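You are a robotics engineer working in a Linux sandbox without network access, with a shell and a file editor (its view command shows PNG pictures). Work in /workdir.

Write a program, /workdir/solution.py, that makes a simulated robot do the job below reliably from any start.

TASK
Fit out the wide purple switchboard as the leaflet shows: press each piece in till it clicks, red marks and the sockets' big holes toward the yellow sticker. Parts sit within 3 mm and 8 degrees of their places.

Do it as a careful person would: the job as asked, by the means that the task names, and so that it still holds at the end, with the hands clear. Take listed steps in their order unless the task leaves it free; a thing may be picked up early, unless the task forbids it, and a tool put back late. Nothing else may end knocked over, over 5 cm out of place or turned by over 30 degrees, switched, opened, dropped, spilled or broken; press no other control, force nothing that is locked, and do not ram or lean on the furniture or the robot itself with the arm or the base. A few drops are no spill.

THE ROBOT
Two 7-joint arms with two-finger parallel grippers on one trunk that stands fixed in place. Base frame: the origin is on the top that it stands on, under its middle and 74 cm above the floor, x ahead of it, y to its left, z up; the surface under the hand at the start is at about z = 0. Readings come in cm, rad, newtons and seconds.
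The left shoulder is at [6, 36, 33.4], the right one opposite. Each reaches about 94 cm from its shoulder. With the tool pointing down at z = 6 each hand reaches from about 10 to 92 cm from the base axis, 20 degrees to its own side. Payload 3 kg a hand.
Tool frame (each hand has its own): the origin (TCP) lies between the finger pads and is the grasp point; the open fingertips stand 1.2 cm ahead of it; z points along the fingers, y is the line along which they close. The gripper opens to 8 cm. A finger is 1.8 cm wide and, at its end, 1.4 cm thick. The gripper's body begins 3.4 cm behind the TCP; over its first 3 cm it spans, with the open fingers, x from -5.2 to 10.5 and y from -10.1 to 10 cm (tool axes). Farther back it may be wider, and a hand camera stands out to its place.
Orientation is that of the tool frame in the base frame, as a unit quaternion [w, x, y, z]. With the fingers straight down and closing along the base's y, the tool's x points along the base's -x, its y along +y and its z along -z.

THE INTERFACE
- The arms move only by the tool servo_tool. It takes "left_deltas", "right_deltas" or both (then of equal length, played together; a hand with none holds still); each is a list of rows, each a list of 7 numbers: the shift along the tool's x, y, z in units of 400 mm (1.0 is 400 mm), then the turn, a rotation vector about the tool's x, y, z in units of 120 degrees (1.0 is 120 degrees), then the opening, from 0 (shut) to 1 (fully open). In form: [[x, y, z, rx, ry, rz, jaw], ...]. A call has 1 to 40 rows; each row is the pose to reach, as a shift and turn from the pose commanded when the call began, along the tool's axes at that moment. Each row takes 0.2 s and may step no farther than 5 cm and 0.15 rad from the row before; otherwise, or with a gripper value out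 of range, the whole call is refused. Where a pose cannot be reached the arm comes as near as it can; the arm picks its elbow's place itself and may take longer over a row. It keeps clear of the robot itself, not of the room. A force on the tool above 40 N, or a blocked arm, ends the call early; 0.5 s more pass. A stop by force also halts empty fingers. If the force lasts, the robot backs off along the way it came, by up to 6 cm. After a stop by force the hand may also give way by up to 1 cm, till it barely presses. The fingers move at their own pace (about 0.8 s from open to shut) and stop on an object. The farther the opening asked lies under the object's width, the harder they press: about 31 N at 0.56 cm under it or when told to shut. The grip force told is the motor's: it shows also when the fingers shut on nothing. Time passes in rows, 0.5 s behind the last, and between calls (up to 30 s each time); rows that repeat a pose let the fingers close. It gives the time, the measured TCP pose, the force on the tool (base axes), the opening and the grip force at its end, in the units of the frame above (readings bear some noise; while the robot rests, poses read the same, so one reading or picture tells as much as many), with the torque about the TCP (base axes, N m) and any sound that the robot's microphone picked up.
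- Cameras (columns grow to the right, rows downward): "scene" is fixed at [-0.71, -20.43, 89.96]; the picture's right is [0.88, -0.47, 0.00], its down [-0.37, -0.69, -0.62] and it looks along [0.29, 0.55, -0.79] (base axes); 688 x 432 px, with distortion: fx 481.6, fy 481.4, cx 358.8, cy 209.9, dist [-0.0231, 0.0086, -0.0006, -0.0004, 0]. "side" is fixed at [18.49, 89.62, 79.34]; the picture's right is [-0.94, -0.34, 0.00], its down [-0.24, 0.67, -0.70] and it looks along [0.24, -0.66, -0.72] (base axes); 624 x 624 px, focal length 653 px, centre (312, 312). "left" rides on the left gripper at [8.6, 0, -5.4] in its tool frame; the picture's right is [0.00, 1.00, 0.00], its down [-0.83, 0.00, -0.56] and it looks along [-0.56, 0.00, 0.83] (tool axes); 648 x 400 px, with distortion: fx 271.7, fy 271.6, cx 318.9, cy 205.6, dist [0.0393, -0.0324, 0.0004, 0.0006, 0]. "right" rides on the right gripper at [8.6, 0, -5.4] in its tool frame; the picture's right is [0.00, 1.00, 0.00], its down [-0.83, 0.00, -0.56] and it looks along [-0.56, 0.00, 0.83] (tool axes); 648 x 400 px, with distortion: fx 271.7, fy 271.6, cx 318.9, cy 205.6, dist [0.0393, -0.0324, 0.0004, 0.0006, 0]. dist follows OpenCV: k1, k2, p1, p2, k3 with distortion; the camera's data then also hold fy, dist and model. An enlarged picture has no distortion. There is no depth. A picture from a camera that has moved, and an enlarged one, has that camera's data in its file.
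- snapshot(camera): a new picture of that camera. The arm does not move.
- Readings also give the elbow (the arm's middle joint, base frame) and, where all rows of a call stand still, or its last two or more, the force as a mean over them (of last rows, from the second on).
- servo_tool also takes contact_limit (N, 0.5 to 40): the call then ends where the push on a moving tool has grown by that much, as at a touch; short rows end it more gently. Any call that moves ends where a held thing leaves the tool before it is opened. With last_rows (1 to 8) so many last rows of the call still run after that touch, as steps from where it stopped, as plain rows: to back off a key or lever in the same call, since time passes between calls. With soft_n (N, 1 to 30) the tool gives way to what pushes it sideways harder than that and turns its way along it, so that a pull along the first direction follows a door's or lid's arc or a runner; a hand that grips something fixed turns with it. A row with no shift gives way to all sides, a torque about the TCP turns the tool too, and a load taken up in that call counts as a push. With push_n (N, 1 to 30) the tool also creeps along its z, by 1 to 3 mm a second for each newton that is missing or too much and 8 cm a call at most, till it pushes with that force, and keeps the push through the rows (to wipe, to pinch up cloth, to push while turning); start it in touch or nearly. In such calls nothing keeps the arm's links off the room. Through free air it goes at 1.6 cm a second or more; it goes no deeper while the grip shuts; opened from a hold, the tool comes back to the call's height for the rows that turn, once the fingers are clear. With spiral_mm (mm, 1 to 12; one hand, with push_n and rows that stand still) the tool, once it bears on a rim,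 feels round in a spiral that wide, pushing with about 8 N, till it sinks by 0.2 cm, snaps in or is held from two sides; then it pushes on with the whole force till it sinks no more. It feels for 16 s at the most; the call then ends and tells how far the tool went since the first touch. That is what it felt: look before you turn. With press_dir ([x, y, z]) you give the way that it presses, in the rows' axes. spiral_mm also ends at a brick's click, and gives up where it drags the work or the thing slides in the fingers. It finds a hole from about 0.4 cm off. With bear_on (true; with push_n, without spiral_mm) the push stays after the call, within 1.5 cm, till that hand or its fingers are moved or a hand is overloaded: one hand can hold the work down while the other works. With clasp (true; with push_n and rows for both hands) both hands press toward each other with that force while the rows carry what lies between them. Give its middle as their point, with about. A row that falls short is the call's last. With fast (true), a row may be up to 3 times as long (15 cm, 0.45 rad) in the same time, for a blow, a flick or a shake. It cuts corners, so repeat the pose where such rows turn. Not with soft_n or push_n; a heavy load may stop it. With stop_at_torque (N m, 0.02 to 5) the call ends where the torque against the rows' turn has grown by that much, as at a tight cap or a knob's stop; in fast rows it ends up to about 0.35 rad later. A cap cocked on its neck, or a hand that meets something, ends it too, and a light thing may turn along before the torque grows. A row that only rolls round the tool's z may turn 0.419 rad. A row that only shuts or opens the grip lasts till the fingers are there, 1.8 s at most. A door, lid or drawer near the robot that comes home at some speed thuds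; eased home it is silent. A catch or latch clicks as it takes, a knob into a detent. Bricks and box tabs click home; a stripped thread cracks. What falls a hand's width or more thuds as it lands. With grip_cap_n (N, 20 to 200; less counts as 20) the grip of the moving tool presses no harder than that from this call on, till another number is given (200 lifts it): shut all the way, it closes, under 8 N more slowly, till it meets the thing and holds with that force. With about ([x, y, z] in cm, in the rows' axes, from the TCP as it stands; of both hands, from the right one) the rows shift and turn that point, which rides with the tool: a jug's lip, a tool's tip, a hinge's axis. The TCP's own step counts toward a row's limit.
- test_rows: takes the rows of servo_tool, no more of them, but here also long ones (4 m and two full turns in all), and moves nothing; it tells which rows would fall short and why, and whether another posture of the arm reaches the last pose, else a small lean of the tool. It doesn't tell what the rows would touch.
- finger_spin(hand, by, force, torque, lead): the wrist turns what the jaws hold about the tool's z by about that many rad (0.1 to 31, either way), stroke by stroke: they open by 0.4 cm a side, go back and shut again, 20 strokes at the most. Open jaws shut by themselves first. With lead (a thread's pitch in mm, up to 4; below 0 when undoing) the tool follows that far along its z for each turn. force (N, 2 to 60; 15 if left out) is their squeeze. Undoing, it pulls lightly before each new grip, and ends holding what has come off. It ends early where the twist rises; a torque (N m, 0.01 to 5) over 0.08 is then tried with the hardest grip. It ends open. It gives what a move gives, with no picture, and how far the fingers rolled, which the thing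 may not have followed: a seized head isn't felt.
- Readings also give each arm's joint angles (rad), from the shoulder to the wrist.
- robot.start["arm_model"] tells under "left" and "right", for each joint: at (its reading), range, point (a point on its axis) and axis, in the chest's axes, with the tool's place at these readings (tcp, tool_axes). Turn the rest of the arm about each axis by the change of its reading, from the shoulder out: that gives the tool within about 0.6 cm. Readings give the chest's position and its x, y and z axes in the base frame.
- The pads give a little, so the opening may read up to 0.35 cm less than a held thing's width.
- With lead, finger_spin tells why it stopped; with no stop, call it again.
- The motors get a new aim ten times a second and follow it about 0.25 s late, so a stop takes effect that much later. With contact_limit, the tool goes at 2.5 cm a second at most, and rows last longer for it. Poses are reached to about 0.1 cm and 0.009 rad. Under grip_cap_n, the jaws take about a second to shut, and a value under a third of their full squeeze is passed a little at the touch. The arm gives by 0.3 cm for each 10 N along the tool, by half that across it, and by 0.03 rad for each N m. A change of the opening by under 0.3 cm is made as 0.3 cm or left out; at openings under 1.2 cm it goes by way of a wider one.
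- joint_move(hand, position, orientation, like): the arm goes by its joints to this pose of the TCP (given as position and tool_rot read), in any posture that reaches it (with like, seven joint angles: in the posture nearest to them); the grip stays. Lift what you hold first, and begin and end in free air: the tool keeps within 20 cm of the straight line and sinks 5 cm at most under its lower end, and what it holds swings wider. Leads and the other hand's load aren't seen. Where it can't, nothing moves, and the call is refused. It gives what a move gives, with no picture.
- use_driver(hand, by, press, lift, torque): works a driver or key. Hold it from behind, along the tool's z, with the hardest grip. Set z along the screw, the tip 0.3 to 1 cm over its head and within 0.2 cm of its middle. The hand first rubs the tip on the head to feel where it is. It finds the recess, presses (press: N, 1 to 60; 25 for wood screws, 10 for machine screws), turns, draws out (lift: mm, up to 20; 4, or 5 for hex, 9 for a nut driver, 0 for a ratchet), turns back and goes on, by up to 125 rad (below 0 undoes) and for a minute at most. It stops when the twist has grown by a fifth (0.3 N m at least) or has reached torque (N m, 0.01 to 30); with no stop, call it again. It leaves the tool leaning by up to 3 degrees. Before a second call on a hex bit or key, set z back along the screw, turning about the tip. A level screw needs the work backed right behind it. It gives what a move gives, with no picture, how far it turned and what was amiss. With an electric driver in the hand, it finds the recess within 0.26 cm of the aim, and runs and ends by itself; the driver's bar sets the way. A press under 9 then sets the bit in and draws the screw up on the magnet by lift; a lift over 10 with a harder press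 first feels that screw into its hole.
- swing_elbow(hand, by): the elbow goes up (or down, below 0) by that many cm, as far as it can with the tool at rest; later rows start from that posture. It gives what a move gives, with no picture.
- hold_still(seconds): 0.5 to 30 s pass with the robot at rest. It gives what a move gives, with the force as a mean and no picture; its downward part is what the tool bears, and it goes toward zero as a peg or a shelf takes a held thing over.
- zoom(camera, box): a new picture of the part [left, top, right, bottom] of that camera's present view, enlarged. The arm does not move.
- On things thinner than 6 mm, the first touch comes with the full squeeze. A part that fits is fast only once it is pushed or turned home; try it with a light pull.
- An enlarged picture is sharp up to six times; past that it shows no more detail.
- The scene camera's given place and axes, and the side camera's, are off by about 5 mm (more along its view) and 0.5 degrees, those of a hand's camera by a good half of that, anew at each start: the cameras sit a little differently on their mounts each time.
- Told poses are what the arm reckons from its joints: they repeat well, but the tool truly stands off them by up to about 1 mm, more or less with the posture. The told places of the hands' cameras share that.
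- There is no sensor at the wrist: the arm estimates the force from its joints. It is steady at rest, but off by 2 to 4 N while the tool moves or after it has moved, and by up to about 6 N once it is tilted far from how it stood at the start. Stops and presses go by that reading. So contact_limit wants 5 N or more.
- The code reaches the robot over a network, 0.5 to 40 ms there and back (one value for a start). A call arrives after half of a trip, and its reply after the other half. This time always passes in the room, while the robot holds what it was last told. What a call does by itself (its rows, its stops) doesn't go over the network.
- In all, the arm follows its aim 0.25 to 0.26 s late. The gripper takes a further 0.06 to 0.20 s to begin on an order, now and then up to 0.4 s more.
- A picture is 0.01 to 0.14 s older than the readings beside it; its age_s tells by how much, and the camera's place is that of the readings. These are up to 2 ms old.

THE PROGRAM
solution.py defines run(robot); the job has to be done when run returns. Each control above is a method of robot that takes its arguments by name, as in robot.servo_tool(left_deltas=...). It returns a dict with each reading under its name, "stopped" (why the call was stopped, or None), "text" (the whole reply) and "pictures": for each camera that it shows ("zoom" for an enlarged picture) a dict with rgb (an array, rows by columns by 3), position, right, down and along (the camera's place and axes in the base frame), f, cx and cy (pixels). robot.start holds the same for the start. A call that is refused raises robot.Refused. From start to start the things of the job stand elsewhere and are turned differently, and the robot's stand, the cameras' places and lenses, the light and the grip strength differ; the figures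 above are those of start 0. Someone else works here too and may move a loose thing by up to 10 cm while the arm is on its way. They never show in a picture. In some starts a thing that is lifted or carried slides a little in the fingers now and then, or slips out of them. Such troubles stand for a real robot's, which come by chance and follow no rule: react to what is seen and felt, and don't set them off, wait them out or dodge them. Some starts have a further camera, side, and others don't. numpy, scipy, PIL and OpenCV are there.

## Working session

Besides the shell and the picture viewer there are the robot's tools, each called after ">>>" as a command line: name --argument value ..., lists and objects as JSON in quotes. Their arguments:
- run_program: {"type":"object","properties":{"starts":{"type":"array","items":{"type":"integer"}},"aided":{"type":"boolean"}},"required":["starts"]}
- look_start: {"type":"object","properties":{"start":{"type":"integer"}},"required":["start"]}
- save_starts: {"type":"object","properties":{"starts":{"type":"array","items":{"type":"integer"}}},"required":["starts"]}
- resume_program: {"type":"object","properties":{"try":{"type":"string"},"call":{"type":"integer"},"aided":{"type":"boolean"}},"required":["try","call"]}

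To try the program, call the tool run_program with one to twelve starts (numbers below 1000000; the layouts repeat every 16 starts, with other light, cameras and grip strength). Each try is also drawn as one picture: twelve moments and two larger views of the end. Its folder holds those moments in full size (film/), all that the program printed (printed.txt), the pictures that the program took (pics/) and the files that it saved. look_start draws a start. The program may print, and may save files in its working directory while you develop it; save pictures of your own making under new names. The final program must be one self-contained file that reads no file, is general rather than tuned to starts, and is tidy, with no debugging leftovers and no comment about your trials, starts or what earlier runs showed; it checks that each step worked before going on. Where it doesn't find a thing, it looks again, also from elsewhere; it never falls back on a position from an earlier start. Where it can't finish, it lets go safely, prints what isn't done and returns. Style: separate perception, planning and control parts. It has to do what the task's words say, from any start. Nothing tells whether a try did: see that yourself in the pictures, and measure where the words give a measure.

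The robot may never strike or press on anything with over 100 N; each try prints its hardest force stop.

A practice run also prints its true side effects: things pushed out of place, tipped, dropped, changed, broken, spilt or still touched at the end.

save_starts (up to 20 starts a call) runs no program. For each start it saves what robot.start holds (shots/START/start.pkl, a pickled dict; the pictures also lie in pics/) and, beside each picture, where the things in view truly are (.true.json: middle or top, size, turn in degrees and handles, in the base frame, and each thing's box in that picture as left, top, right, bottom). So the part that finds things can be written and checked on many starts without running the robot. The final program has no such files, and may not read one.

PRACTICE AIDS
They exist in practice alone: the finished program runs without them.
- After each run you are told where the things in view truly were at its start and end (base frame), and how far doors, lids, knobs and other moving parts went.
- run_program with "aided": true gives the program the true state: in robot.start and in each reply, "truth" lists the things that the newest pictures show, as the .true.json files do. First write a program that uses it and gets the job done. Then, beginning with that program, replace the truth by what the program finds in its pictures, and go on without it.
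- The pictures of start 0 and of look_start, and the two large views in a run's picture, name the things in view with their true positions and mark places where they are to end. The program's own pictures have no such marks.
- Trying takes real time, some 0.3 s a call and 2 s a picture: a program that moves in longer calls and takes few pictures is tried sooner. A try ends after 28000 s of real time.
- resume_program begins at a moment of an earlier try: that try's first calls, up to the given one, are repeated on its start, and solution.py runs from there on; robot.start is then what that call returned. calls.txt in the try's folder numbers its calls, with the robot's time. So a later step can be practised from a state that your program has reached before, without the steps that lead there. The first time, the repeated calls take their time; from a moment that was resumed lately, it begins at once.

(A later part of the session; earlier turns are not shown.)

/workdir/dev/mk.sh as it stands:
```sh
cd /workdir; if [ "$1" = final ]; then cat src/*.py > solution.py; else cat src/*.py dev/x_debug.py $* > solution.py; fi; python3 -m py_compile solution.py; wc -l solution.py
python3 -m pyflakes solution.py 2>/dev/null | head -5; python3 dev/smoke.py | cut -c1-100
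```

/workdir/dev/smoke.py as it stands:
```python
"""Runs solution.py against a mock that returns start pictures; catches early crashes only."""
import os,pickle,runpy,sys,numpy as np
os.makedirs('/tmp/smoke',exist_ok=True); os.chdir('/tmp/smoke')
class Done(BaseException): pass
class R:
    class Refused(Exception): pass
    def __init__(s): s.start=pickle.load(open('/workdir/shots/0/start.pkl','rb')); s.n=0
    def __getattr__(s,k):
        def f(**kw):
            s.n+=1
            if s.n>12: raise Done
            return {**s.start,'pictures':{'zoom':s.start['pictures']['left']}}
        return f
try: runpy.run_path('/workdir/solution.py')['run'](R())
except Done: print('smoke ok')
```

>>> run_program --starts '[33,35,40,42,43,45,46,47]'

```text
start 33: the program ran to its end; ended at 703 s after 384 calls; force stops 2, the hardest at 40 N; side effects: none; picture: runs/030_start33/film.png
truly, at the start (base frame, cm): wide purple switchboard middle [33.3, 8.8, 2.5], turned -86.0 degrees; clip-in switch middle [18.8, 10.2, 1.1], turned 53.0 degrees; clip-in switch middle [28.7, 35.7, 1.1], turned -10.0 degrees; clip-in switch middle [36.5, 30.3, 1.1], turned -104.0 degrees; clip-in switch middle [38.2, 39.3, 1.1], turned -50.0 degrees; clip-in switch middle [16.5, 18.2, 1.1], turned 76.0 degrees; clip-in blank middle [55.1, 32.7, 0.9], turned -150.0 degrees; neon indicator middle [17.4, 2.0, 1.1], turned 52.0 degrees; clip-in socket middle [22.2, -11.8, 0.8], turned -69.0 degrees; clip-in socket middle [30.3, -12.1, 0.8], turned -87.0 degrees; fan regulator middle [39.7, -12.2, 2.0], turned -164.0 degrees; fuse holder middle [41.2, -22.2, 0.9], turned 45.0 degrees; regulator knob middle [16.7, 24.1, 0.9], turned 169.0 degrees; blue fuse middle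 [7.6, 11.1, 1.4], turned -140.0 degrees; switchboard leaflet middle [54.9, 6.3, 13.3], turned -89.0 degrees; long side middle [45.0, 57.5, 2.0], turned 2.0 degrees
truly, at the end (base frame, cm): wide purple switchboard middle [33.3, 8.8, 2.5], turned -86.0 degrees; clip-in switch middle [29.4, 8.5, 4.7], turned -86.0 degrees; clip-in switch middle [29.1, 12.1, 4.7], turned -87.0 degrees; clip-in switch middle [28.8, 15.7, 4.7], turned -86.0 degrees; clip-in switch middle [29.6, 4.9, 4.7], turned -85.0 degrees; clip-in switch middle [29.9, 1.3, 4.7], turned -86.0 degrees; clip-in blank middle [30.1, -2.3, 4.5], turned 94.0 degrees; neon indicator middle [28.6, 19.3, 4.7], turned 94.0 degrees; clip-in socket middle [36.0, 14.1, 4.6], turned -86.0 degrees; clip-in socket middle [36.5, 7.2, 4.6], turned -86.0 degrees; fan regulator middle [37.0, -0.1, 4.6], turned -86.0 degrees; fuse holder middle [35.6, 19.8, 4.5], turned 94.0 degrees; regulator knob middle [37.0, -0.1, 6.3], turned -85.0 degrees; blue fuse middle [35.6, 19.8, 5.4], turned 94.0 degrees
Setback: the fingers met something beside the switch.
All parts are fitted.

start 35: the program ran to its end; ended at 679 s after 367 calls; force stops 2, the hardest at 40 N; side effects: none; picture: runs/030_start35/film.png
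truly, at the start (base frame, cm): wide purple switchboard middle [35.8, 13.2, 2.5], turned -89.0 degrees; clip-in switch middle [17.4, 20.2, 1.1], turned -79.0 degrees; clip-in switch middle [17.0, 13.4, 1.1], turned 118.0 degrees; clip-in switch middle [47.7, 6.9, 1.1], turned -178.0 degrees; clip-in switch middle [39.6, 32.5, 1.1], turned -18.0 degrees; clip-in switch middle [20.0, 26.9, 1.1], turned -160.0 degrees; clip-in blank middle [54.3, 42.6, 0.9], turned 32.0 degrees; neon indicator middle [27.9, -5.4, 1.1], turned -93.0 degrees; clip-in socket middle [53.4, -15.2, 0.8], turned 55.0 degrees; clip-in socket middle [24.8, -12.5, 0.8], turned 1.0 degrees; fan regulator middle [39.7, -10.4, 2.0], turned 93.0 degrees; fuse holder middle [12.7, 1.0, 0.9], turned 117.0 degrees; regulator knob middle [47.0, -1.9, 0.9], turned 80.0 degrees; blue fuse middle [24.1, 10.2, 1.4], turned 147.0 degrees; long side middle [50.0, 56.0, 2.0], turned -2.0 degrees; switchboard leaflet middle [61.9, 14.5, 13.3], turned -90.0 degrees
truly, at the end (base frame, cm): wide purple switchboard middle [36.6, 13.3, 2.5], turned -89.0 degrees; clip-in switch middle [32.5, 20.5, 4.7], turned -89.0 degrees; clip-in switch middle [32.6, 13.3, 4.7], turned -89.0 degrees; clip-in switch middle [32.5, 16.9, 4.7], turned -89.0 degrees; clip-in switch middle [32.7, 6.1, 4.7], turned -89.0 degrees; clip-in switch middle [32.6, 9.7, 4.7], turned -89.0 degrees; clip-in blank middle [32.7, 2.5, 4.5], turned -89.0 degrees; neon indicator middle [32.4, 24.1, 4.7], turned -89.0 degrees; clip-in socket middle [39.6, 11.6, 4.6], turned -89.0 degrees; clip-in socket middle [39.5, 18.5, 4.6], turned -89.0 degrees; fan regulator middle [39.7, 4.3, 4.6], turned -89.0 degrees; fuse holder middle [39.4, 24.2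, 4.5], turned 91.0 degrees; regulator knob middle [39.7, 4.3, 6.3], turned -88.0 degrees; blue fuse middle [39.5, 24.2, 5.4], turned 91.0 degrees
All parts are fitted.

start 40: the program ran to its end; ended at 630 s after 346 calls; force stops 1, the hardest at 40 N; side effects: none; picture: runs/030_start40/film.png
truly, at the start (base frame, cm): wide purple switchboard middle [35.4, 13.0, 2.5], turned -90.0 degrees; clip-in switch middle [29.1, 34.3, 1.1], turned -6.0 degrees; clip-in switch middle [21.2, 39.1, 1.1], turned -166.0 degrees; clip-in switch middle [56.7, 41.6, 1.1], turned -43.0 degrees; clip-in switch middle [13.1, 15.7, 1.1], turned -172.0 degrees; clip-in switch middle [24.3, 30.9, 1.1], turned -179.0 degrees; clip-in blank middle [41.5, 32.5, 0.9], turned -84.0 degrees; neon indicator middle [45.3, -5.5, 1.1], turned 120.0 degrees; clip-in socket middle [39.2, -16.7, 0.8], turned -1.0 degrees; clip-in socket middle [18.1, -1.0, 0.8], turned 159.0 degrees; fan regulator middle [54.8, -14.2, 2.0], turned -149.0 degrees; fuse holder middle [32.7, -7.2, 0.9], turned 77.0 degrees; regulator knob middle [23.7, 20.7, 0.9], turned -46.0 degrees; blue fuse middle [31.6, -17.6, 1.4], turned 31.0 degrees; switchboard leaflet middle [61.9, 14.5, 13.3], turned -90.0 degrees; long side middle [50.0, 56.0, 2.0], turned -2.0 degrees
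truly, at the end (base frame, cm): wide purple switchboard middle [35.6, 13.0, 2.5], turned -90.0 degrees; clip-in switch middle [31.6, 20.2, 4.7], turned -90.0 degrees; clip-in switch middle [31.6, 5.8, 4.7], turned -89.0 degrees; clip-in switch middle [31.6, 9.4, 4.7], turned -90.0 degrees; clip-in switch middle [31.6, 13.0, 4.7], turned -90.0 degrees; clip-in switch middle [31.6, 16.6, 4.7], turned -90.0 degrees; clip-in blank middle [31.6, 2.2, 4.5], turned -90.0 degrees; neon indicator middle [31.6, 23.8, 4.7], turned 91.0 degrees; clip-in socket middle [38.6, 11.2, 4.6], turned -90.0 degrees; clip-in socket middle [38.6, 18.1, 4.6], turned -90.0 degrees; fan regulator middle [38.6, 3.9, 4.6], turned -90.0 degrees; fuse holder middle [38.6, 23.8, 4.5], turned 91.0 degrees; regulator knob middle [38.6, 3.9, 6.3], turned -89.0 degrees; blue fuse middle [38.6, 23.8, 5.4], turned -90.0 degrees
All parts are fitted.

start 42: the program ran to its end; ended at 865 s after 433 calls; force stops 2, the hardest at 40 N; side effects: none; picture: runs/030_start42/film.png
truly, at the start (base frame, cm): wide purple switchboard middle [36.5, 24.5, 2.5], turned -90.0 degrees; clip-in switch middle [17.3, 47.7, 1.1], turned -108.0 degrees; clip-in switch middle [32.2, 45.6, 1.1], turned 110.0 degrees; clip-in switch middle [39.8, 44.5, 1.1], turned -6.0 degrees; clip-in switch middle [19.6, 29.2, 1.1], turned 52.0 degrees; clip-in switch middle [38.3, 52.1, 1.1], turned -92.0 degrees; clip-in blank middle [47.7, 50.6, 0.9], turned -30.0 degrees; neon indicator middle [15.5, -10.5, 1.1], turned 16.0 degrees; clip-in socket middle [29.1, -7.3, 0.8], turned 172.0 degrees; clip-in socket middle [29.2, 4.6, 0.8], turned 39.0 degrees; fan regulator middle [46.1, 4.1, 2.0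], turned 43.0 degrees; fuse holder middle [15.7, 7.4, 0.9], turned 47.0 degrees; regulator knob middle [37.3, 2.2, 0.9], turned -6.0 degrees; blue fuse middle [19.0, -1.2, 1.4], turned -109.0 degrees; switchboard leaflet middle [61.9, 24.5, 13.3], turned -90.0 degrees; yellow lamp dome middle [44.0, -15.0, 2.9], turned -90.0 degrees
truly, at the end (base frame, cm): wide purple switchboard middle [36.6, 24.9, 2.5], turned -90.0 degrees; clip-in switch middle [32.6, 17.7, 4.7], turned -90.0 degrees; clip-in switch middle [32.6, 24.9, 4.7], turned -90.0 degrees; clip-in switch middle [32.6, 28.5, 4.7], turned -90.0 degrees; clip-in switch middle [32.6, 32.1, 4.7], turned -90.0 degrees; clip-in switch middle [32.6, 21.3, 4.7], turned -90.0 degrees; clip-in blank middle [32.6, 14.1, 4.5], turned -91.0 degrees; neon indicator middle [32.7, 35.7, 4.7], turned -90.0 degrees; clip-in socket middle [39.6, 23.1, 4.6], turned -90.0 degrees; clip-in socket middle [39.6, 30.0, 4.6], turned -90.0 degrees; fan regulator middle [39.6, 15.8, 4.6], turned -90.0 degrees; fuse holder middle [39.7, 35.7, 4.5], turned -91.0 degrees; regulator knob middle [39.6, 15.8, 6.3], turned -89.0 degrees; blue fuse middle [39.7, 35.7, 5.4], turned -90.0 degrees
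Setback: a part slipped out of the left hand.
All parts are fitted.

start 43: the program ran to its end; ended at 737 s after 400 calls; force stops 0; side effects: none; picture: runs/030_start43/film.png
truly, at the start (base frame, cm): wide purple switchboard middle [37.8, 7.7, 2.5], turned -95.0 degrees; clip-in switch middle [25.0, 1.8, 1.1], turned -164.0 degrees; clip-in switch middle [23.3, 33.3, 1.1], turned -173.0 degrees; clip-in switch middle [22.9, 12.1, 1.1], turned 124.0 degrees; clip-in switch middle [21.7, 21.7, 1.1], turned 167.0 degrees; clip-in switch middle [41.5, 30.2, 1.1], turned -147.0 degrees; clip-in blank middle [43.9, 40.6, 0.9], turned 120.0 degrees; neon indicator middle [9.5, 4.7, 1.1], turned -171.0 degrees; clip-in socket middle [26.0, -13.6, 0.8], turned 52.0 degrees; clip-in socket middle [14.4, -15.2, 0.8], turned 29.0 degrees; fan regulator middle [43.6, -12.0, 2.0], turned 72.0 degrees; fuse holder middle [41.8, -22.6, 0.9], turned 79.0 degrees; regulator knob middle [36.0, -14.6, 0.9], turned 66.0 degrees; blue fuse middle [11.8, 21.7, 1.4], turned -76.0 degrees; long side middle [50.0, 51.0, 2.0], turned -2.0 degrees; switchboard leaflet middle [61.4, 11.5, 13.3], turned -92.0 degrees
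truly, at the end (base frame, cm): wide purple switchboard middle [38.1, 7.6, 2.5], turned -95.0 degrees; clip-in switch middle [34.1, 7.9, 4.7], turned -95.0 degrees; clip-in switch middle [33.8, 4.4, 4.7], turned -95.0 degrees; clip-in switch middle [33.5, 0.8, 4.7], turned -95.0 degrees; clip-in switch middle [34.5, 11.5, 4.7], turned -95.0 degrees; clip-in switch middle [34.8, 15.1, 4.7], turned -95.0 degrees; clip-in blank middle [33.2, -2.8, 4.5], turned -95.0 degrees; neon indicator middle [35.1, 18.7, 4.7], turned -95.0 degrees; clip-in socket middle [41.6, 12.4, 4.6], turned -95.0 degrees; clip-in socket middle [40.9, 5.5, 4.6], turned -95.0 degrees; fan regulator middle [40.3, -1.7, 4.6], turned -95.0 degrees; fuse holder middle [42.1, 18.1, 4.5], turned -95.0 degrees; regulator knob middle [40.3, -1.7, 6.3], turned -96.0 degrees; blue fuse middle [42.1, 18.1, 5.4], turned -95.0 degrees
Setback: the fingers did not close on the switch.
Setback: the right hand fell short.
All parts are fitted.

start 45: the program ran to its end; ended at 1101 s after 529 calls; force stops 0; side effects: none; picture: runs/030_start45/film.png
truly, at the start (base frame, cm): wide purple switchboard middle [30.4, 10.4, 2.5], turned -88.0 degrees; clip-in switch middle [30.6, 32.4, 1.1], turned -70.0 degrees; clip-in switch middle [14.3, 8.6, 1.1], turned -105.0 degrees; clip-in switch middle [12.6, 15.8, 1.1], turned 0.0 degrees; clip-in switch middle [39.7, 33.3, 1.1], turned -30.0 degrees; clip-in switch middle [19.8, 38.0, 1.1], turned 49.0 degrees; clip-in blank middle [12.2, 25.0, 0.9], turned -20.0 degrees; neon indicator middle [39.3, -21.1, 1.1], turned 166.0 degrees; clip-in socket middle [14.7, -23.5, 0.8], turned 138.0 degrees; clip-in socket middle [11.6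, -0.6, 0.8], turned 120.0 degrees; fan regulator middle [50.3, -13.8, 2.0], turned 7.0 degrees; fuse holder middle [4.7, -13.2, 0.9], turned 60.0 degrees; regulator knob middle [26.5, -13.7, 0.9], turned -115.0 degrees; blue fuse middle [19.4, -11.4, 1.4], turned -144.0 degrees; long side middle [45.0, 51.0, 2.0], turned -2.0 degrees; long side middle [45.0, 57.5, 2.0], turned 2.0 degrees
truly, at the end (base frame, cm): wide purple switchboard middle [30.8, 10.4, 2.5], turned -87.0 degrees; clip-in switch middle [26.4, 17.4, 4.7], turned -87.0 degrees; clip-in switch middle [26.6, 13.8, 4.7], turned -87.0 degrees; clip-in switch middle [26.9, 6.6, 4.7], turned -88.0 degrees; clip-in switch middle [26.8, 10.2, 4.7], turned -87.0 degrees; clip-in switch middle [27.1, 3.0, 4.7], turned -87.0 degrees; clip-in blank middle [27.3, -0.6, 4.5], turned 93.0 degrees; neon indicator middle [26.2, 21.0, 4.7], turned 93.0 degrees; clip-in socket middle [33.8, 8.7, 4.6], turned -87.0 degrees; clip-in socket middle [33.5, 15.6, 4.6], turned -87.0 degrees; fan regulator middle [34.2, 1.5, 4.6], turned -87.0 degrees; fuse holder middle [33.2, 21.3, 4.5], turned 93.0 degrees; regulator knob middle [34.2, 1.5, 6.3], turned -86.0 degrees; blue fuse middle [33.2, 21.3, 5.4], turned -87.0 degrees
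Setback: the spot for the part is not bare.
Setback: the right hand does not reach the blank.
Setback: the right hand does not reach the blank.
Setback: the blank has to be taken in another way.
Setback: the right hand does not reach the blank.
Setback: the spot for the part is not bare.
All parts are fitted.

start 46: the program ran to its end; ended at 717 s after 391 calls; force stops 1, the hardest at 40 N; side effects: none; picture: runs/030_start46/film.png
truly, at the start (base frame, cm): wide purple switchboard middle [31.5, 9.5, 2.5], turned -90.0 degrees; clip-in switch middle [31.3, 34.1, 1.1], turned -178.0 degrees; clip-in switch middle [57.1, 38.0, 1.1], turned -105.0 degrees; clip-in switch middle [39.4, 29.4, 1.1], turned -107.0 degrees; clip-in switch middle [17.9, 27.9, 1.1], turned 46.0 degrees; clip-in switch middle [24.1, 36.7, 1.1], turned 72.0 degrees; clip-in blank middle [43.0, 22.7, 0.9], turned -177.0 degrees; neon indicator middle [41.9, -21.8, 1.1], turned 72.0 degrees; clip-in socket middle [17.2, -12.4, 0.8], turned -69.0 degrees; clip-in socket middle [34.1, -10.5, 0.8], turned 75.0 degrees; fan regulator middle [27.9, -19.8, 2.0], turned 144.0 degrees; fuse holder middle [41.7, -10.9, 0.9], turned -176.0 degrees; regulator knob middle [24.2, -12.1, 0.9], turned 15.0 degrees; blue fuse middle [14.7, -0.4, 1.4], turned -20.0 degrees; switchboard leaflet middle [56.9, 9.5, 13.3], turned -90.0 degrees; long side middle [45.0, 51.0, 2.0], turned -2.0 degrees
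truly, at the end (base frame, cm): wide purple switchboard middle [31.9, 9.6, 2.5], turned -89.0 degrees; clip-in switch middle [27.9, 13.1, 4.7], turned -90.0 degrees; clip-in switch middle [27.9, 2.3, 4.7], turned -90.0 degrees; clip-in switch middle [27.8, 16.7, 4.7], turned -89.0 degrees; clip-in switch middle [27.9, 9.5, 4.7], turned -89.0 degrees; clip-in switch middle [27.9, 5.9, 4.7], turned -89.0 degrees; clip-in blank middle [28.0, -1.3, 4.5], turned 91.0 degrees; neon indicator middle [27.8, 20.3, 4.7], turned 91.0 degrees; clip-in socket middle [34.8, 14.7, 4.6], turned -89.0 degrees; clip-in socket middle [34.9, 7.8, 4.6], turned -89.0 degrees; fan regulator middle [35.0, 0.5, 4.6], turned -90.0 degrees; fuse holder middle [34.8, 20.4, 4.5], turned -90.0 degrees; regulator knob middle [35.0, 0.5, 6.3], turned -88.0 degrees; blue fuse middle [34.8, 20.4, 5.4], turned -90.0 degrees
Setback: the fingers met something beside the fuse holder.
All parts are fitted.

start 47: the program ran to its end; ended at 715 s after 388 calls; force stops 2, the hardest at 40 N; side effects: none; picture: runs/030_start47/film.png
truly, at the start (base frame, cm): wide purple switchboard middle [36.5, 14.5, 2.5], turned -90.0 degrees; clip-in switch middle [13.7, 22.7, 1.1], turned 64.0 degrees; clip-in switch middle [31.8, 38.3, 1.1], turned -63.0 degrees; clip-in switch middle [53.9, 41.0, 1.1], turned -169.0 degrees; clip-in switch middle [47.7, 7.8, 1.1], turned -175.0 degrees; clip-in switch middle [23.8, 38.4, 1.1], turned -86.0 degrees; clip-in blank middle [43.2, 39.4, 0.9], turned -64.0 degrees; neon indicator middle [12.9, -11.0, 1.1], turned -153.0 degrees; clip-in socket middle [17.4, -0.4, 0.8], turned -101.0 degrees; clip-in socket middle [35.9, -6.1,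 0.8], turned 130.0 degrees; fan regulator middle [45.6, -6.2, 2.0], turned -97.0 degrees; fuse holder middle [42.6, -19.0, 0.9], turned 106.0 degrees; regulator knob middle [20.2, -8.7, 0.9], turned -119.0 degrees; blue fuse middle [24.4, 10.5, 1.4], turned 69.0 degrees; long side middle [50.0, 56.0, 2.0], turned -2.0 degrees; switchboard leaflet middle [61.2, 14.9, 13.3], turned -91.0 degrees
truly, at the end (base frame, cm): wide purple switchboard middle [37.1, 14.6, 2.5], turned -89.0 degrees; clip-in switch middle [33.1, 14.5, 4.7], turned -90.0 degrees; clip-in switch middle [33.0, 21.7, 4.7], turned -89.0 degrees; clip-in switch middle [33.1, 7.3, 4.7], turned -89.0 degrees; clip-in switch middle [33.0, 18.1, 4.7], turned -89.0 degrees; clip-in switch middle [33.1, 10.9, 4.7], turned -90.0 degrees; clip-in blank middle [33.2, 3.7, 4.5], turned -89.0 degrees; neon indicator middle [33.0, 25.3, 4.7], turned -89.0 degrees; clip-in socket middle [40.0, 19.7, 4.6], turned -89.0 degrees; clip-in socket middle [40.1, 12.8, 4.6], turned -90.0 degrees; fan regulator middle [40.2, 5.5, 4.6], turned -89.0 degrees; fuse holder middle [40.0, 25.4, 4.5], turned 91.0 degrees; regulator knob middle [40.2, 5.5, 6.3], turned -90.0 degrees; blue fuse middle [40.0, 25.4, 5.4], turned 91.0 degrees
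All parts are fitted.
```

```bash
cd /workdir/runs; ls 030_start45 | head; cat 030_start45/printed.txt; head -c 1500 030_start45/calls.txt; echo; grep -c . 030_start45/calls.txt
```

```text
calls.txt
film
film.png
pics
printed.txt
solution.py
Setback: the spot for the part is not bare.
Setback: the right hand does not reach the blank.
Setback: the right hand does not reach the blank.
Setback: the blank has to be taken in another way.
Setback: the right hand does not reach the blank.
Setback: the spot for the part is not bare.
All parts are fitted.
1 2.2 s servo_tool
2 2.2 s zoom
3 4.4 s servo_tool
4 4.4 s zoom
5 7.4 s joint_move
6 9.2 s joint_move
7 9.2 s zoom
8 9.3 s zoom
9 9.3 s zoom
10 9.3 s zoom
11 12.8 s joint_move
12 15.3 s joint_move
13 15.3 s zoom
14 15.3 s zoom
15 15.3 s zoom
16 15.3 s zoom
17 38.4 s joint_move
18 38.5 s zoom
19 39.7 s servo_tool
20 44.8 s servo_tool
21 47.3 s servo_tool
22 48.7 s servo_tool
23 50.4 s servo_tool
24 52.3 s joint_move
25 56.8 s servo_tool
26 59.8 s servo_tool
27 60.7 s servo_tool
28 62.4 s servo_tool
29 62.9 s zoom
30 64.5 s servo_tool
31 69.8 s servo_tool
32 72.5 s servo_tool
33 74.1 s servo_tool
34 76.1 s servo_tool
35 78.7 s joint_move
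36 78.7 s zoom
37 81.4 s servo_tool
38 83.5 s servo_tool
39 83.5 s zoom
40 86.8 s servo_tool
41 87.7 s servo_tool
42 88.6 s servo_tool
43 88.6 s zoom
44 89.9 s servo_tool
45 91.0 s servo_tool
46 94.5 s servo_tool
47 96.0 s servo_tool
48 96.0 s zoom
49 97.4 s servo_tool
50 112.8 s joint_move
51 112.8 s zoom
52 114.0 s servo_tool
53 118.5 s servo_tool
54 121.1 s servo_tool
55 122.7 s servo_tool
56 124.4 s servo_tool
57 127.5 s joint_move
58 129.6 s joint_move
59 134.1 s servo_tool
60 136.8 s servo_tool
61 137.7 s servo_tool
62 139.6 s servo_tool
63 142.5 s joint_move
64 142.5 s zoom
65 143.6 s servo_tool
66 148.1 s servo_tool
67 150.8 s servo_tool
68 152.2 s servo_tool
69 154.1 s servo_tool
70 156.2 s joint_move
71 156.2 s zoom
72 158.9 s servo_tool
73 161.0 s servo_tool
74 161.0 s zoom
75 164.3 s servo_tool
76 165.2 s servo_tool
77 166.1 s servo
529
```

View /workdir/runs/030_start45/film.png

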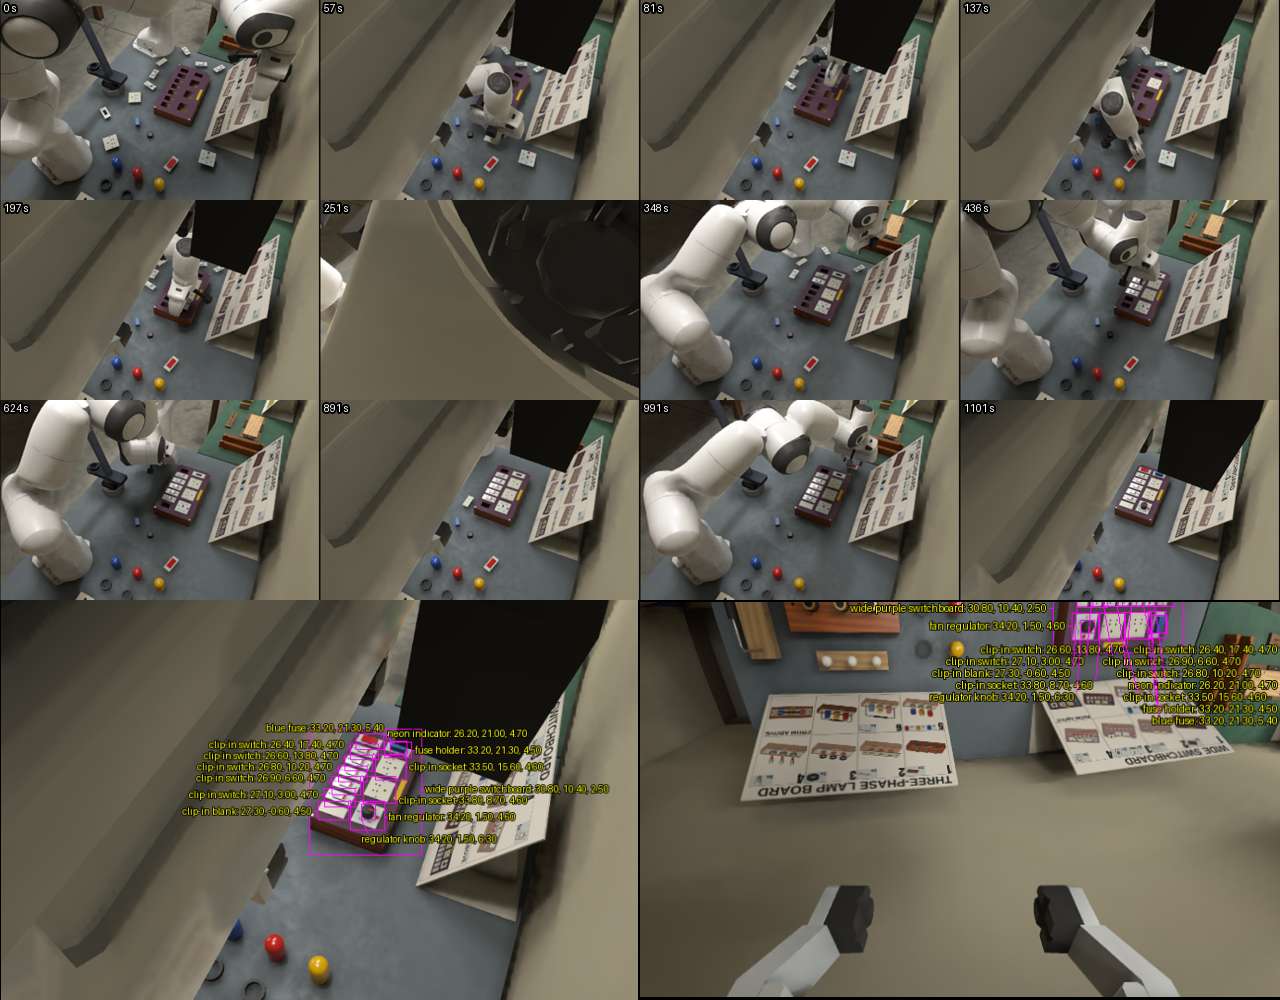

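```bash
cd /workdir; bash dev/mk.sh; cat dev/rs.sh dev/sel.sh
```

```text
2350 solution.py
Stopping: the left hand fell short.
Not fitted: socket, socket, regulator, fuse holder, switch, switch, switch, switch, switch, blank, n
rs () { awk -v a=${2:-0} -v b=${3:-99999} '{n=substr($0,2,index($0," t")-2)+0} n>=a&&n<=b' $1/debug.txt | grep -E "SETBACK|DELIB|part_astray|=====|Traceback" | grep -v "test drop" | sed -E 's/ t *[0-9.]+ r *[0-9]+\]//; s/next_transfer ===========/=>/; s/ \([0-9.]+s\)$//; s/ \([-0-9., ]*\) / /; s/!!!!!! SETBACK/!!/; s/part_astray/~/; s/near \[[^]]*\] views//; s/ +/ /g' | grep -vE "t0.0 cost.*(direct|STAGE.*t0.0)$" | cut -c1-170; }
sel () 
{ 
    awk -v a=$2 -v b=$3 '{n=substr($0,2,4)+0} n>=a&&n<=b' $1/debug.txt | sed 's/ q \[.*//; s/stopped in row/STOP/; s/the force on the tool changed by as much as was asked.*/limit/; s/contact_limit/cl/' | cut -c1-165
}
```

>>> run_program --starts '[45,43]'

```text
start 45: the program ran to its end; ended at 955 s after 484 calls; force stops 1, the hardest at 40 N; side effects: none; picture: runs/031_start45/film.png
truly, at the start (base frame, cm): wide purple switchboard middle [30.4, 10.4, 2.5], turned -88.0 degrees; clip-in switch middle [30.6, 32.4, 1.1], turned -70.0 degrees; clip-in switch middle [14.3, 8.6, 1.1], turned -105.0 degrees; clip-in switch middle [12.6, 15.8, 1.1], turned 0.0 degrees; clip-in switch middle [39.7, 33.3, 1.1], turned -30.0 degrees; clip-in switch middle [19.8, 38.0, 1.1], turned 49.0 degrees; clip-in blank middle [12.2, 25.0, 0.9], turned -20.0 degrees; neon indicator middle [39.3, -21.1, 1.1], turned 166.0 degrees; clip-in socket middle [14.7, -23.5, 0.8], turned 138.0 degrees; clip-in socket middle [11.6, -0.6, 0.8], turned 120.0 degrees; fan regulator middle [50.3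, -13.8, 2.0], turned 7.0 degrees; fuse holder middle [4.7, -13.2, 0.9], turned 60.0 degrees; regulator knob middle [26.5, -13.7, 0.9], turned -115.0 degrees; blue fuse middle [19.4, -11.4, 1.4], turned -144.0 degrees; long side middle [45.0, 51.0, 2.0], turned -2.0 degrees; long side middle [45.0, 57.5, 2.0], turned 2.0 degrees
truly, at the end (base frame, cm): wide purple switchboard middle [30.7, 10.5, 2.5], turned -88.0 degrees; clip-in switch middle [26.4, 17.5, 4.7], turned -87.0 degrees; clip-in switch middle [26.6, 13.9, 4.7], turned -88.0 degrees; clip-in switch middle [26.9, 6.7, 4.7], turned -88.0 degrees; clip-in switch middle [26.7, 10.3, 4.7], turned -88.0 degrees; clip-in switch middle [27.1, 3.1, 4.7], turned -88.0 degrees; clip-in blank middle [27.2, -0.5, 4.5], turned 92.0 degrees; neon indicator middle [26.3, 21.1, 4.7], turned -88.0 degrees; clip-in socket middle [33.8, 8.8, 4.6], turned -87.0 degrees; clip-in socket middle [33.5, 15.7, 4.6], turned -88.0 degrees; fan regulator middle [34.1, 1.5, 4.6], turned -87.0 degrees; fuse holder middle [33.3, 21.4, 4.5], turned 93.0 degrees; regulator knob middle [34.1, 1.5, 6.3], turned -86.0 degrees; blue fuse middle [33.3, 21.4, 5.4], turned -88.0 degrees
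All parts are fitted.

start 43: the program ran to its end; ended at 721 s after 394 calls; force stops 0; side effects: none; picture: runs/031_start43/film.png
truly, at the start (base frame, cm): wide purple switchboard middle [37.8, 7.7, 2.5], turned -95.0 degrees; clip-in switch middle [25.0, 1.8, 1.1], turned -164.0 degrees; clip-in switch middle [23.3, 33.3, 1.1], turned -173.0 degrees; clip-in switch middle [22.9, 12.1, 1.1], turned 124.0 degrees; clip-in switch middle [21.7, 21.7, 1.1], turned 167.0 degrees; clip-in switch middle [41.5, 30.2, 1.1], turned -147.0 degrees; clip-in blank middle [43.9, 40.6, 0.9], turned 120.0 degrees; neon indicator middle [9.5, 4.7, 1.1], turned -171.0 degrees; clip-in socket middle [26.0, -13.6, 0.8], turned 52.0 degrees; clip-in socket middle [14.4, -15.2, 0.8], turned 29.0 degrees; fan regulator middle [43.6, -12.0, 2.0], turned 72.0 degrees; fuse holder middle [41.8, -22.6, 0.9], turned 79.0 degrees; regulator knob middle [36.0, -14.6, 0.9], turned 66.0 degrees; blue fuse middle [11.8, 21.7, 1.4], turned -76.0 degrees; long side middle [50.0, 51.0, 2.0], turned -2.0 degrees; switchboard leaflet middle [61.4, 11.5, 13.3], turned -92.0 degrees
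truly, at the end (base frame, cm): wide purple switchboard middle [37.8, 7.8, 2.5], turned -95.0 degrees; clip-in switch middle [33.8, 8.1, 4.7], turned -95.0 degrees; clip-in switch middle [33.5, 4.5, 4.7], turned -95.0 degrees; clip-in switch middle [33.2, 0.9, 4.7], turned -95.0 degrees; clip-in switch middle [34.1, 11.7, 4.7], turned -95.0 degrees; clip-in switch middle [34.4, 15.3, 4.7], turned -95.0 degrees; clip-in blank middle [32.9, -2.7, 4.5], turned -95.0 degrees; neon indicator middle [34.7, 18.9, 4.7], turned -94.0 degrees; clip-in socket middle [41.2, 12.6, 4.6], turned -95.0 degrees; clip-in socket middle [40.7, 5.7, 4.6], turned -94.0 degrees; fan regulator middle [40.0, -1.6, 4.6], turned -95.0 degrees; fuse holder middle [41.7, 18.3, 4.5], turned 85.0 degrees; regulator knob middle [40.0, -1.6, 6.3], turned -96.0 degrees; blue fuse middle [41.7, 18.3, 5.4], turned -95.0 degrees
All parts are fitted.
```

```bash
cd /workdir/runs; . ../dev/rs.sh; rs 031_start45; echo; rs 031_start43; grep -n "=====" 031_start45/debug.txt | cut -c1-220 | sed -E 's/ r *[0-9]+\]//; s/next_transfer ===========//' | tail -12
```

```text
[ 194 !! the fingers did not close on the switch
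[ 217 ~ switch 4: [30.12 34.43 0.02] y-34.6 t0.7 score 1.00 sup 1.00
[ 217 => switch right from [30.12 34.43 0.02] y-34.6 t0.7 cost 2.5 grasp 0.0 w 5.8 p0 r0 o0.0 sh0.0 direct
[ 307 !! the right hand does not reach the blank
[ 329 ~ blank 3: [12.18 24.95 0.02] y159.5 t0.8 score 1.00 sup 1.00
[ 329 => blank right from [12.18 24.95 0.02] y159.5 t0.8 cost 14.0 grasp 10.2 w 2.7 p-15 r0 o-2.2 sh0.25 STAGE [27. 33. 0.] y-42.4 t0.0
[ 334 !! the right hand does not reach the blank
[ 356 ~ blank 3: [12.19 24.97 0.04] y159.4 t1.2 score 1.00 sup 1.00
[ 356 => blank left from [12.19 24.97 0.04] y159.4 t1.2 cost 15.5 grasp 11.0 w 2.7 p45 r8 o2.2 sh0.4 STAGE [27. 33. 0.] y-42.4 t0.0

[ 45 !! the fingers met something beside the socket
[ 69 ~ socket 4: [ 16.37 -21.59 0.02] y33.9 t0.4 score 1.00 sup 1.00
[ 69 => socket left from [ 16.37 -21.59 0.02] y33.9 t0.4 cost 2.9 grasp 0.0 w 5.4 p0 r0 o0.0 sh0.0 direct
[ 344 !! the right hand fell short
[ 367 ~ fuse 3: [11.86 21.72 0.03] y104.5 t2.3 score 0.90 sup 0.94
[ 367 => fuse right from [11.86 21.72 0.03] y104.5 t2.3 cost 4.4 grasp 2.8 w 3.6 p-15 r0 o0.0 sh0.25 direct
289:[ 217 t 404.2  switch (0.0, -4, -1.35) right from [30.12 34.43  0.02] y-34.6 t0.7 cost 2.5 grasp 0.0 w 5.8 p0 r0 o0.0 sh0.0 direct (0.2s)
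322:[ 241 t 454.7  switch (3.6, -4, -1.35) right from [12.79 16.15 -0.  ] y0.4 t0.0 cost 4.3 grasp 0.0 w 5.8 p0 r0 o0.0 sh0.0 direct (0.2s)
354:[ 264 t 492.6  switch (7.2, -4, -1.35) right from [19.88 38.32  0.  ] y49.1 t0.0 cost 5.1 grasp 3.5 w 2.7 p-30 r0 o-2.2 sh0.4 STAGE [ 36. -12.   0.] y47.2 t0.0 (3.1s)
369:[ 278 t 525.1  switch (7.2, -4, -1.35) right from [ 36. -12.   0.] y47.2 t0.0 cost 3.5 grasp 0.0 w 5.8 p0 r0 o0.0 sh0.0 direct (0.1s)
401:[ 301 t 565.1  blank (10.8, -4, -1.35) right from [12.26 24.95 -0.  ] y159.5 t0.0 cost 10.3 grasp 6.5 w 2.7 p-15 r0 o-2.2 sh0.25 STAGE [27. 33.  0.] y-42.4 t0.0 (2.0s)
428:[ 329 t 631.2  blank (10.8, -4, -1.35) right from [12.18 24.95  0.02] y159.5 t0.8 cost 14.0 grasp 10.2 w 2.7 p-15 r0 o-2.2 sh0.25 STAGE [27. 33.  0.] y-42.4 t0.0 (3.0s)
454:[ 356 t 708.0  blank (10.8, -4, -1.35) left from [12.19 24.97  0.04] y159.4 t1.2 cost 15.5 grasp 11.0 w 2.7 p45 r8 o2.2 sh0.4 STAGE [27. 33.  0.] y-42.4 t0.0 (3.3s)
470:[ 371 t 754.1  blank (10.8, -4, -1.35) right from [27. 33.  0.] y-42.4 t0.0 cost 3.4 grasp 0.0 w 5.8 p0 r0 o0.0 sh0.0 direct (0.3s)
503:[ 395 t 796.4  neon indicator (-10.8, -4, -1.35) left from [ 39.29 -20.97  -0.  ] y166.5 t0.0 cost 1.5 grasp 0.7 w 2.7 p-15 r0 o0.0 sh0.25 STAGE [ 42. -15.   0.] y-177.5 t0.0 (4.3s)
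519:[ 410 t 833.4  neon indicator (-10.8, -4, -1.35) right from [ 42. -15.   0.] y-177.5 t0.0 cost 2.7 grasp 0.0 w 5.8 p0 r0 o0.0 sh0.0 direct (0.1s)
553:[ 435 t 877.6  knob (9.1, 3, 0.37) left from [ 26.59 -13.61  -0.  ] y-118.4 t0.0 cost 0.7 grasp 0.0 w 2.6 p0 r0 o0.0 sh0.0 direct (0.6s)
587:[ 460 t 916.4  fuse (-10.8, 3, -0.95) left from [ 19.53 -11.31  -0.  ] y35.9 t0.0 cost 4.3 grasp 2.8 w 1.8 p15 r0 o0.0 sh0.25 direct (0.4s)
```

```bash
cd /workdir/runs; f(){ awk -v a=$2 -v b=$3 '{n=substr($0,2,4)+0} n>=a&&n<=b' $1/debug.txt | cut -c1-230; }; f 031_start45 301 308; f 031_start45 329 335; echo; f 031_start43 337 346
```

```text
[ 301 t 565.1 r  431]       servo r 4  [26.78  3.01 14.1 ] F [-0.9  0.5  0.3] o 6.36   q [ 1.06  0.05  0.02  2.6   0.    0.49 -0.53]
[ 301 t 565.1 r  433] next_transfer =========== blank (10.8, -4, -1.35) right from [12.26 24.95 -0.  ] y159.5 t0.0 cost 10.3 grasp 6.5 w 2.7 p-15 r0 o-2.2 sh0.25 STAGE [27. 33.  0.] y-42.4 t0.0 (2.0s)
[ 302 t 568.0 r  434]       joint l 0  [46.57 42.3  71.61] F [-1.2 -1.1  2.3] o 8.0   q [ 0.98 -0.18 -1.01  1.1   0.03  2.2  -0.02]
[ 303 t 570.1 r  435]       joint r 0  [11.4  21.93 13.97] F [-1.4  0.2  0.8] o 6.36   q [ 0.79  0.42  0.64  2.25 -0.66  0.36  0.48]
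[ 304 t 570.1 r  436] review blank [12.14 24.92 -0.  ] y159.7 t0.0 (0.1s)
[ 305 t 571.2 r  436]       servo r 1  [11.41 21.93 13.98] F [-0.7  0.4  0.5] o 4.48   q [ 0.79  0.42  0.64  2.25 -0.66  0.35  0.47]
[ 306 t 575.5 r  439]       servo r 19 {'contact_limit': 12} [11.24 21.93  5.13] F [0.3 1.  2.9] o 4.48   q [ 1.    0.61  0.38  2.17 -0.9   0.21  0.68]
[ 307 t 577.8 r  441]       servo r 11 {'contact_limit': 12} [11.33 22.4   3.17] F [-1.5 -1.3  0.7] o 4.48   q [ 1.04  0.66  0.33  2.13 -0.94  0.19  0.71]
[ 307 t 577.8 r  441] !!!!!! SETBACK the right hand does not reach the blank
[ 308 t 579.4 r  443]       servo r 5  [11.32 21.86 13.98] F [-0.4  0.9  2. ] o 4.48   q [ 0.79  0.41  0.63  2.25 -0.64  0.35  0.47]
[ 329 t 631.2 r  525] part_astray blank near [12.4  25.35  0.95] views 3: [12.18 24.95  0.02] y159.5 t0.8 score 1.00 sup 1.00 (8.7s)
[ 329 t 631.2 r  525] search missing [] (56.7s)
[ 329 t 631.2 r  528] next_transfer =========== blank (10.8, -4, -1.35) right from [12.18 24.95  0.02] y159.5 t0.8 cost 14.0 grasp 10.2 w 2.7 p-15 r0 o-2.2 sh0.25 STAGE [27. 33.  0.] y-42.4 t0.0 (3.0s)
[ 330 t 645.1 r  533]       joint r 0  [11.5  21.95 14.06] F [-1.   0.1  1.4] o 7.96   q [ 0.75  0.43  0.67  2.26 -0.53  0.34  0.09]
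[ 331 t 645.1 r  534] review blank [12.19 24.87  0.02] y159.7 t0.8 (0.2s)
[ 332 t 646.5 r  535]       servo r 1  [11.52 21.96 14.06] F [-1.  -0.1  1.3] o 5.36   q [ 0.75  0.43  0.67  2.26 -0.53  0.34  0.09]
[ 333 t 650.8 r  536]       servo r 19 {'contact_limit': 12} [11.54 21.87  5.05] F [ 0.7 -0.4  2.1] o 5.36   q [ 0.97  0.62  0.41  2.19 -0.73  0.2   0.25]
[ 334 t 653.3 r  537]       servo r 10 {'contact_limit': 12} [11.42 22.54  2.76] F [ 0.4 -0.1  1.9] o 5.36   q [ 1.03  0.68  0.34  2.14 -0.77  0.16  0.28]
[ 334 t 653.3 r  537] !!!!!! SETBACK the right hand does not reach the blank
[ 335 t 654.8 r  538]       servo r 5  [11.63 21.86 13.98] F [-0.9  0.8  1.1] o 5.36   q [ 0.74  0.43  0.67  2.26 -0.53  0.34  0.07]

[ 337 t 610.9 r  447]       servo r 2  [39.95 -1.61 10.72] F [ 0.   0.6 -1.4] o 3.19   q [ 1.02  0.24 -0.21  2.46  0.09  0.45  1.61]
[ 338 t 610.9 r  448] board_tracked [37.87  7.67  4.9 ] y-94.6 t0.5 sup 0.85 n 255 (0.0s)
[ 338 t 610.9 r  448] part_in_place [40.14 -1.65  5.29] y-95.7 t0.4 sup 0.89 n 60 (0.1s)
[ 338 t 610.9 r  448] height_in_place knob -0.045 (0.1s)
[ 339 t 612.1 r  449]       servo r 3  [40.14 -1.54 14.11] F [-0.8  0.2 -1.8] o 3.19   q [ 1.01  0.15 -0.22  2.45  0.06  0.55  1.61]
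[ 339 t 612.1 r  449] next_transfer =========== fuse (-10.8, 3, -0.95) right from [11.75 21.67  0.  ] y-74.1 t0.0 cost 2.4 grasp 0.0 w 3.6 p0 r0 o0.0 sh0.0 direct (0.1s)
[ 340 t 614.2 r  450]       joint l 0  [47.48 42.66 70.53] F [-1.6 -0.5 -0.1] o 6.39   q [ 1.1  -0.17 -1.15  1.1   0.04  2.2  -0.03]
[ 341 t 617.4 r  452]       joint r 0  [11.72 21.66 13.94] F [-0.1 -0.6 -0.1] o 3.19   q [ 1.19  0.39  0.29  2.11 -0.17  0.67 -0.26]
[ 342 t 617.4 r  453] review fuse [11.8  21.61 -0.  ] y-75.2 t0.0 (0.1s)
[ 343 t 618.6 r  454]       servo r 1  [11.77 21.66 13.97] F [-0.1 -0.4  0.2] o 4.8   q [ 1.19  0.38  0.29  2.11 -0.17  0.67 -0.26]
[ 344 t 620.9 r  455]       servo r 19 {'contact_limit': 12} [11.75 21.65 10.75] F [-0.4  0.8  0.9] o 4.8   q [ 1.2   0.45  0.27  2.11 -0.2   0.61 -0.22]
[ 344 t 620.9 r  455] !!!!!! SETBACK the right hand fell short
[ 345 t 622.0 r  455]       servo r 3  [11.88 21.54 13.97] F [ 0.2 -0.6 -1.5] o 4.8   q [ 1.18  0.38  0.29  2.12 -0.17  0.67 -0.24]
[ 346 t 624.4 r  456]       joint r 0  [ 53.49 -22.61  63.49] F [-0.4  0.9 -0.4] o 4.8   q [ 1.01 -0.1  -0.69  1.36 -0.02  1.85 -0.06]
```

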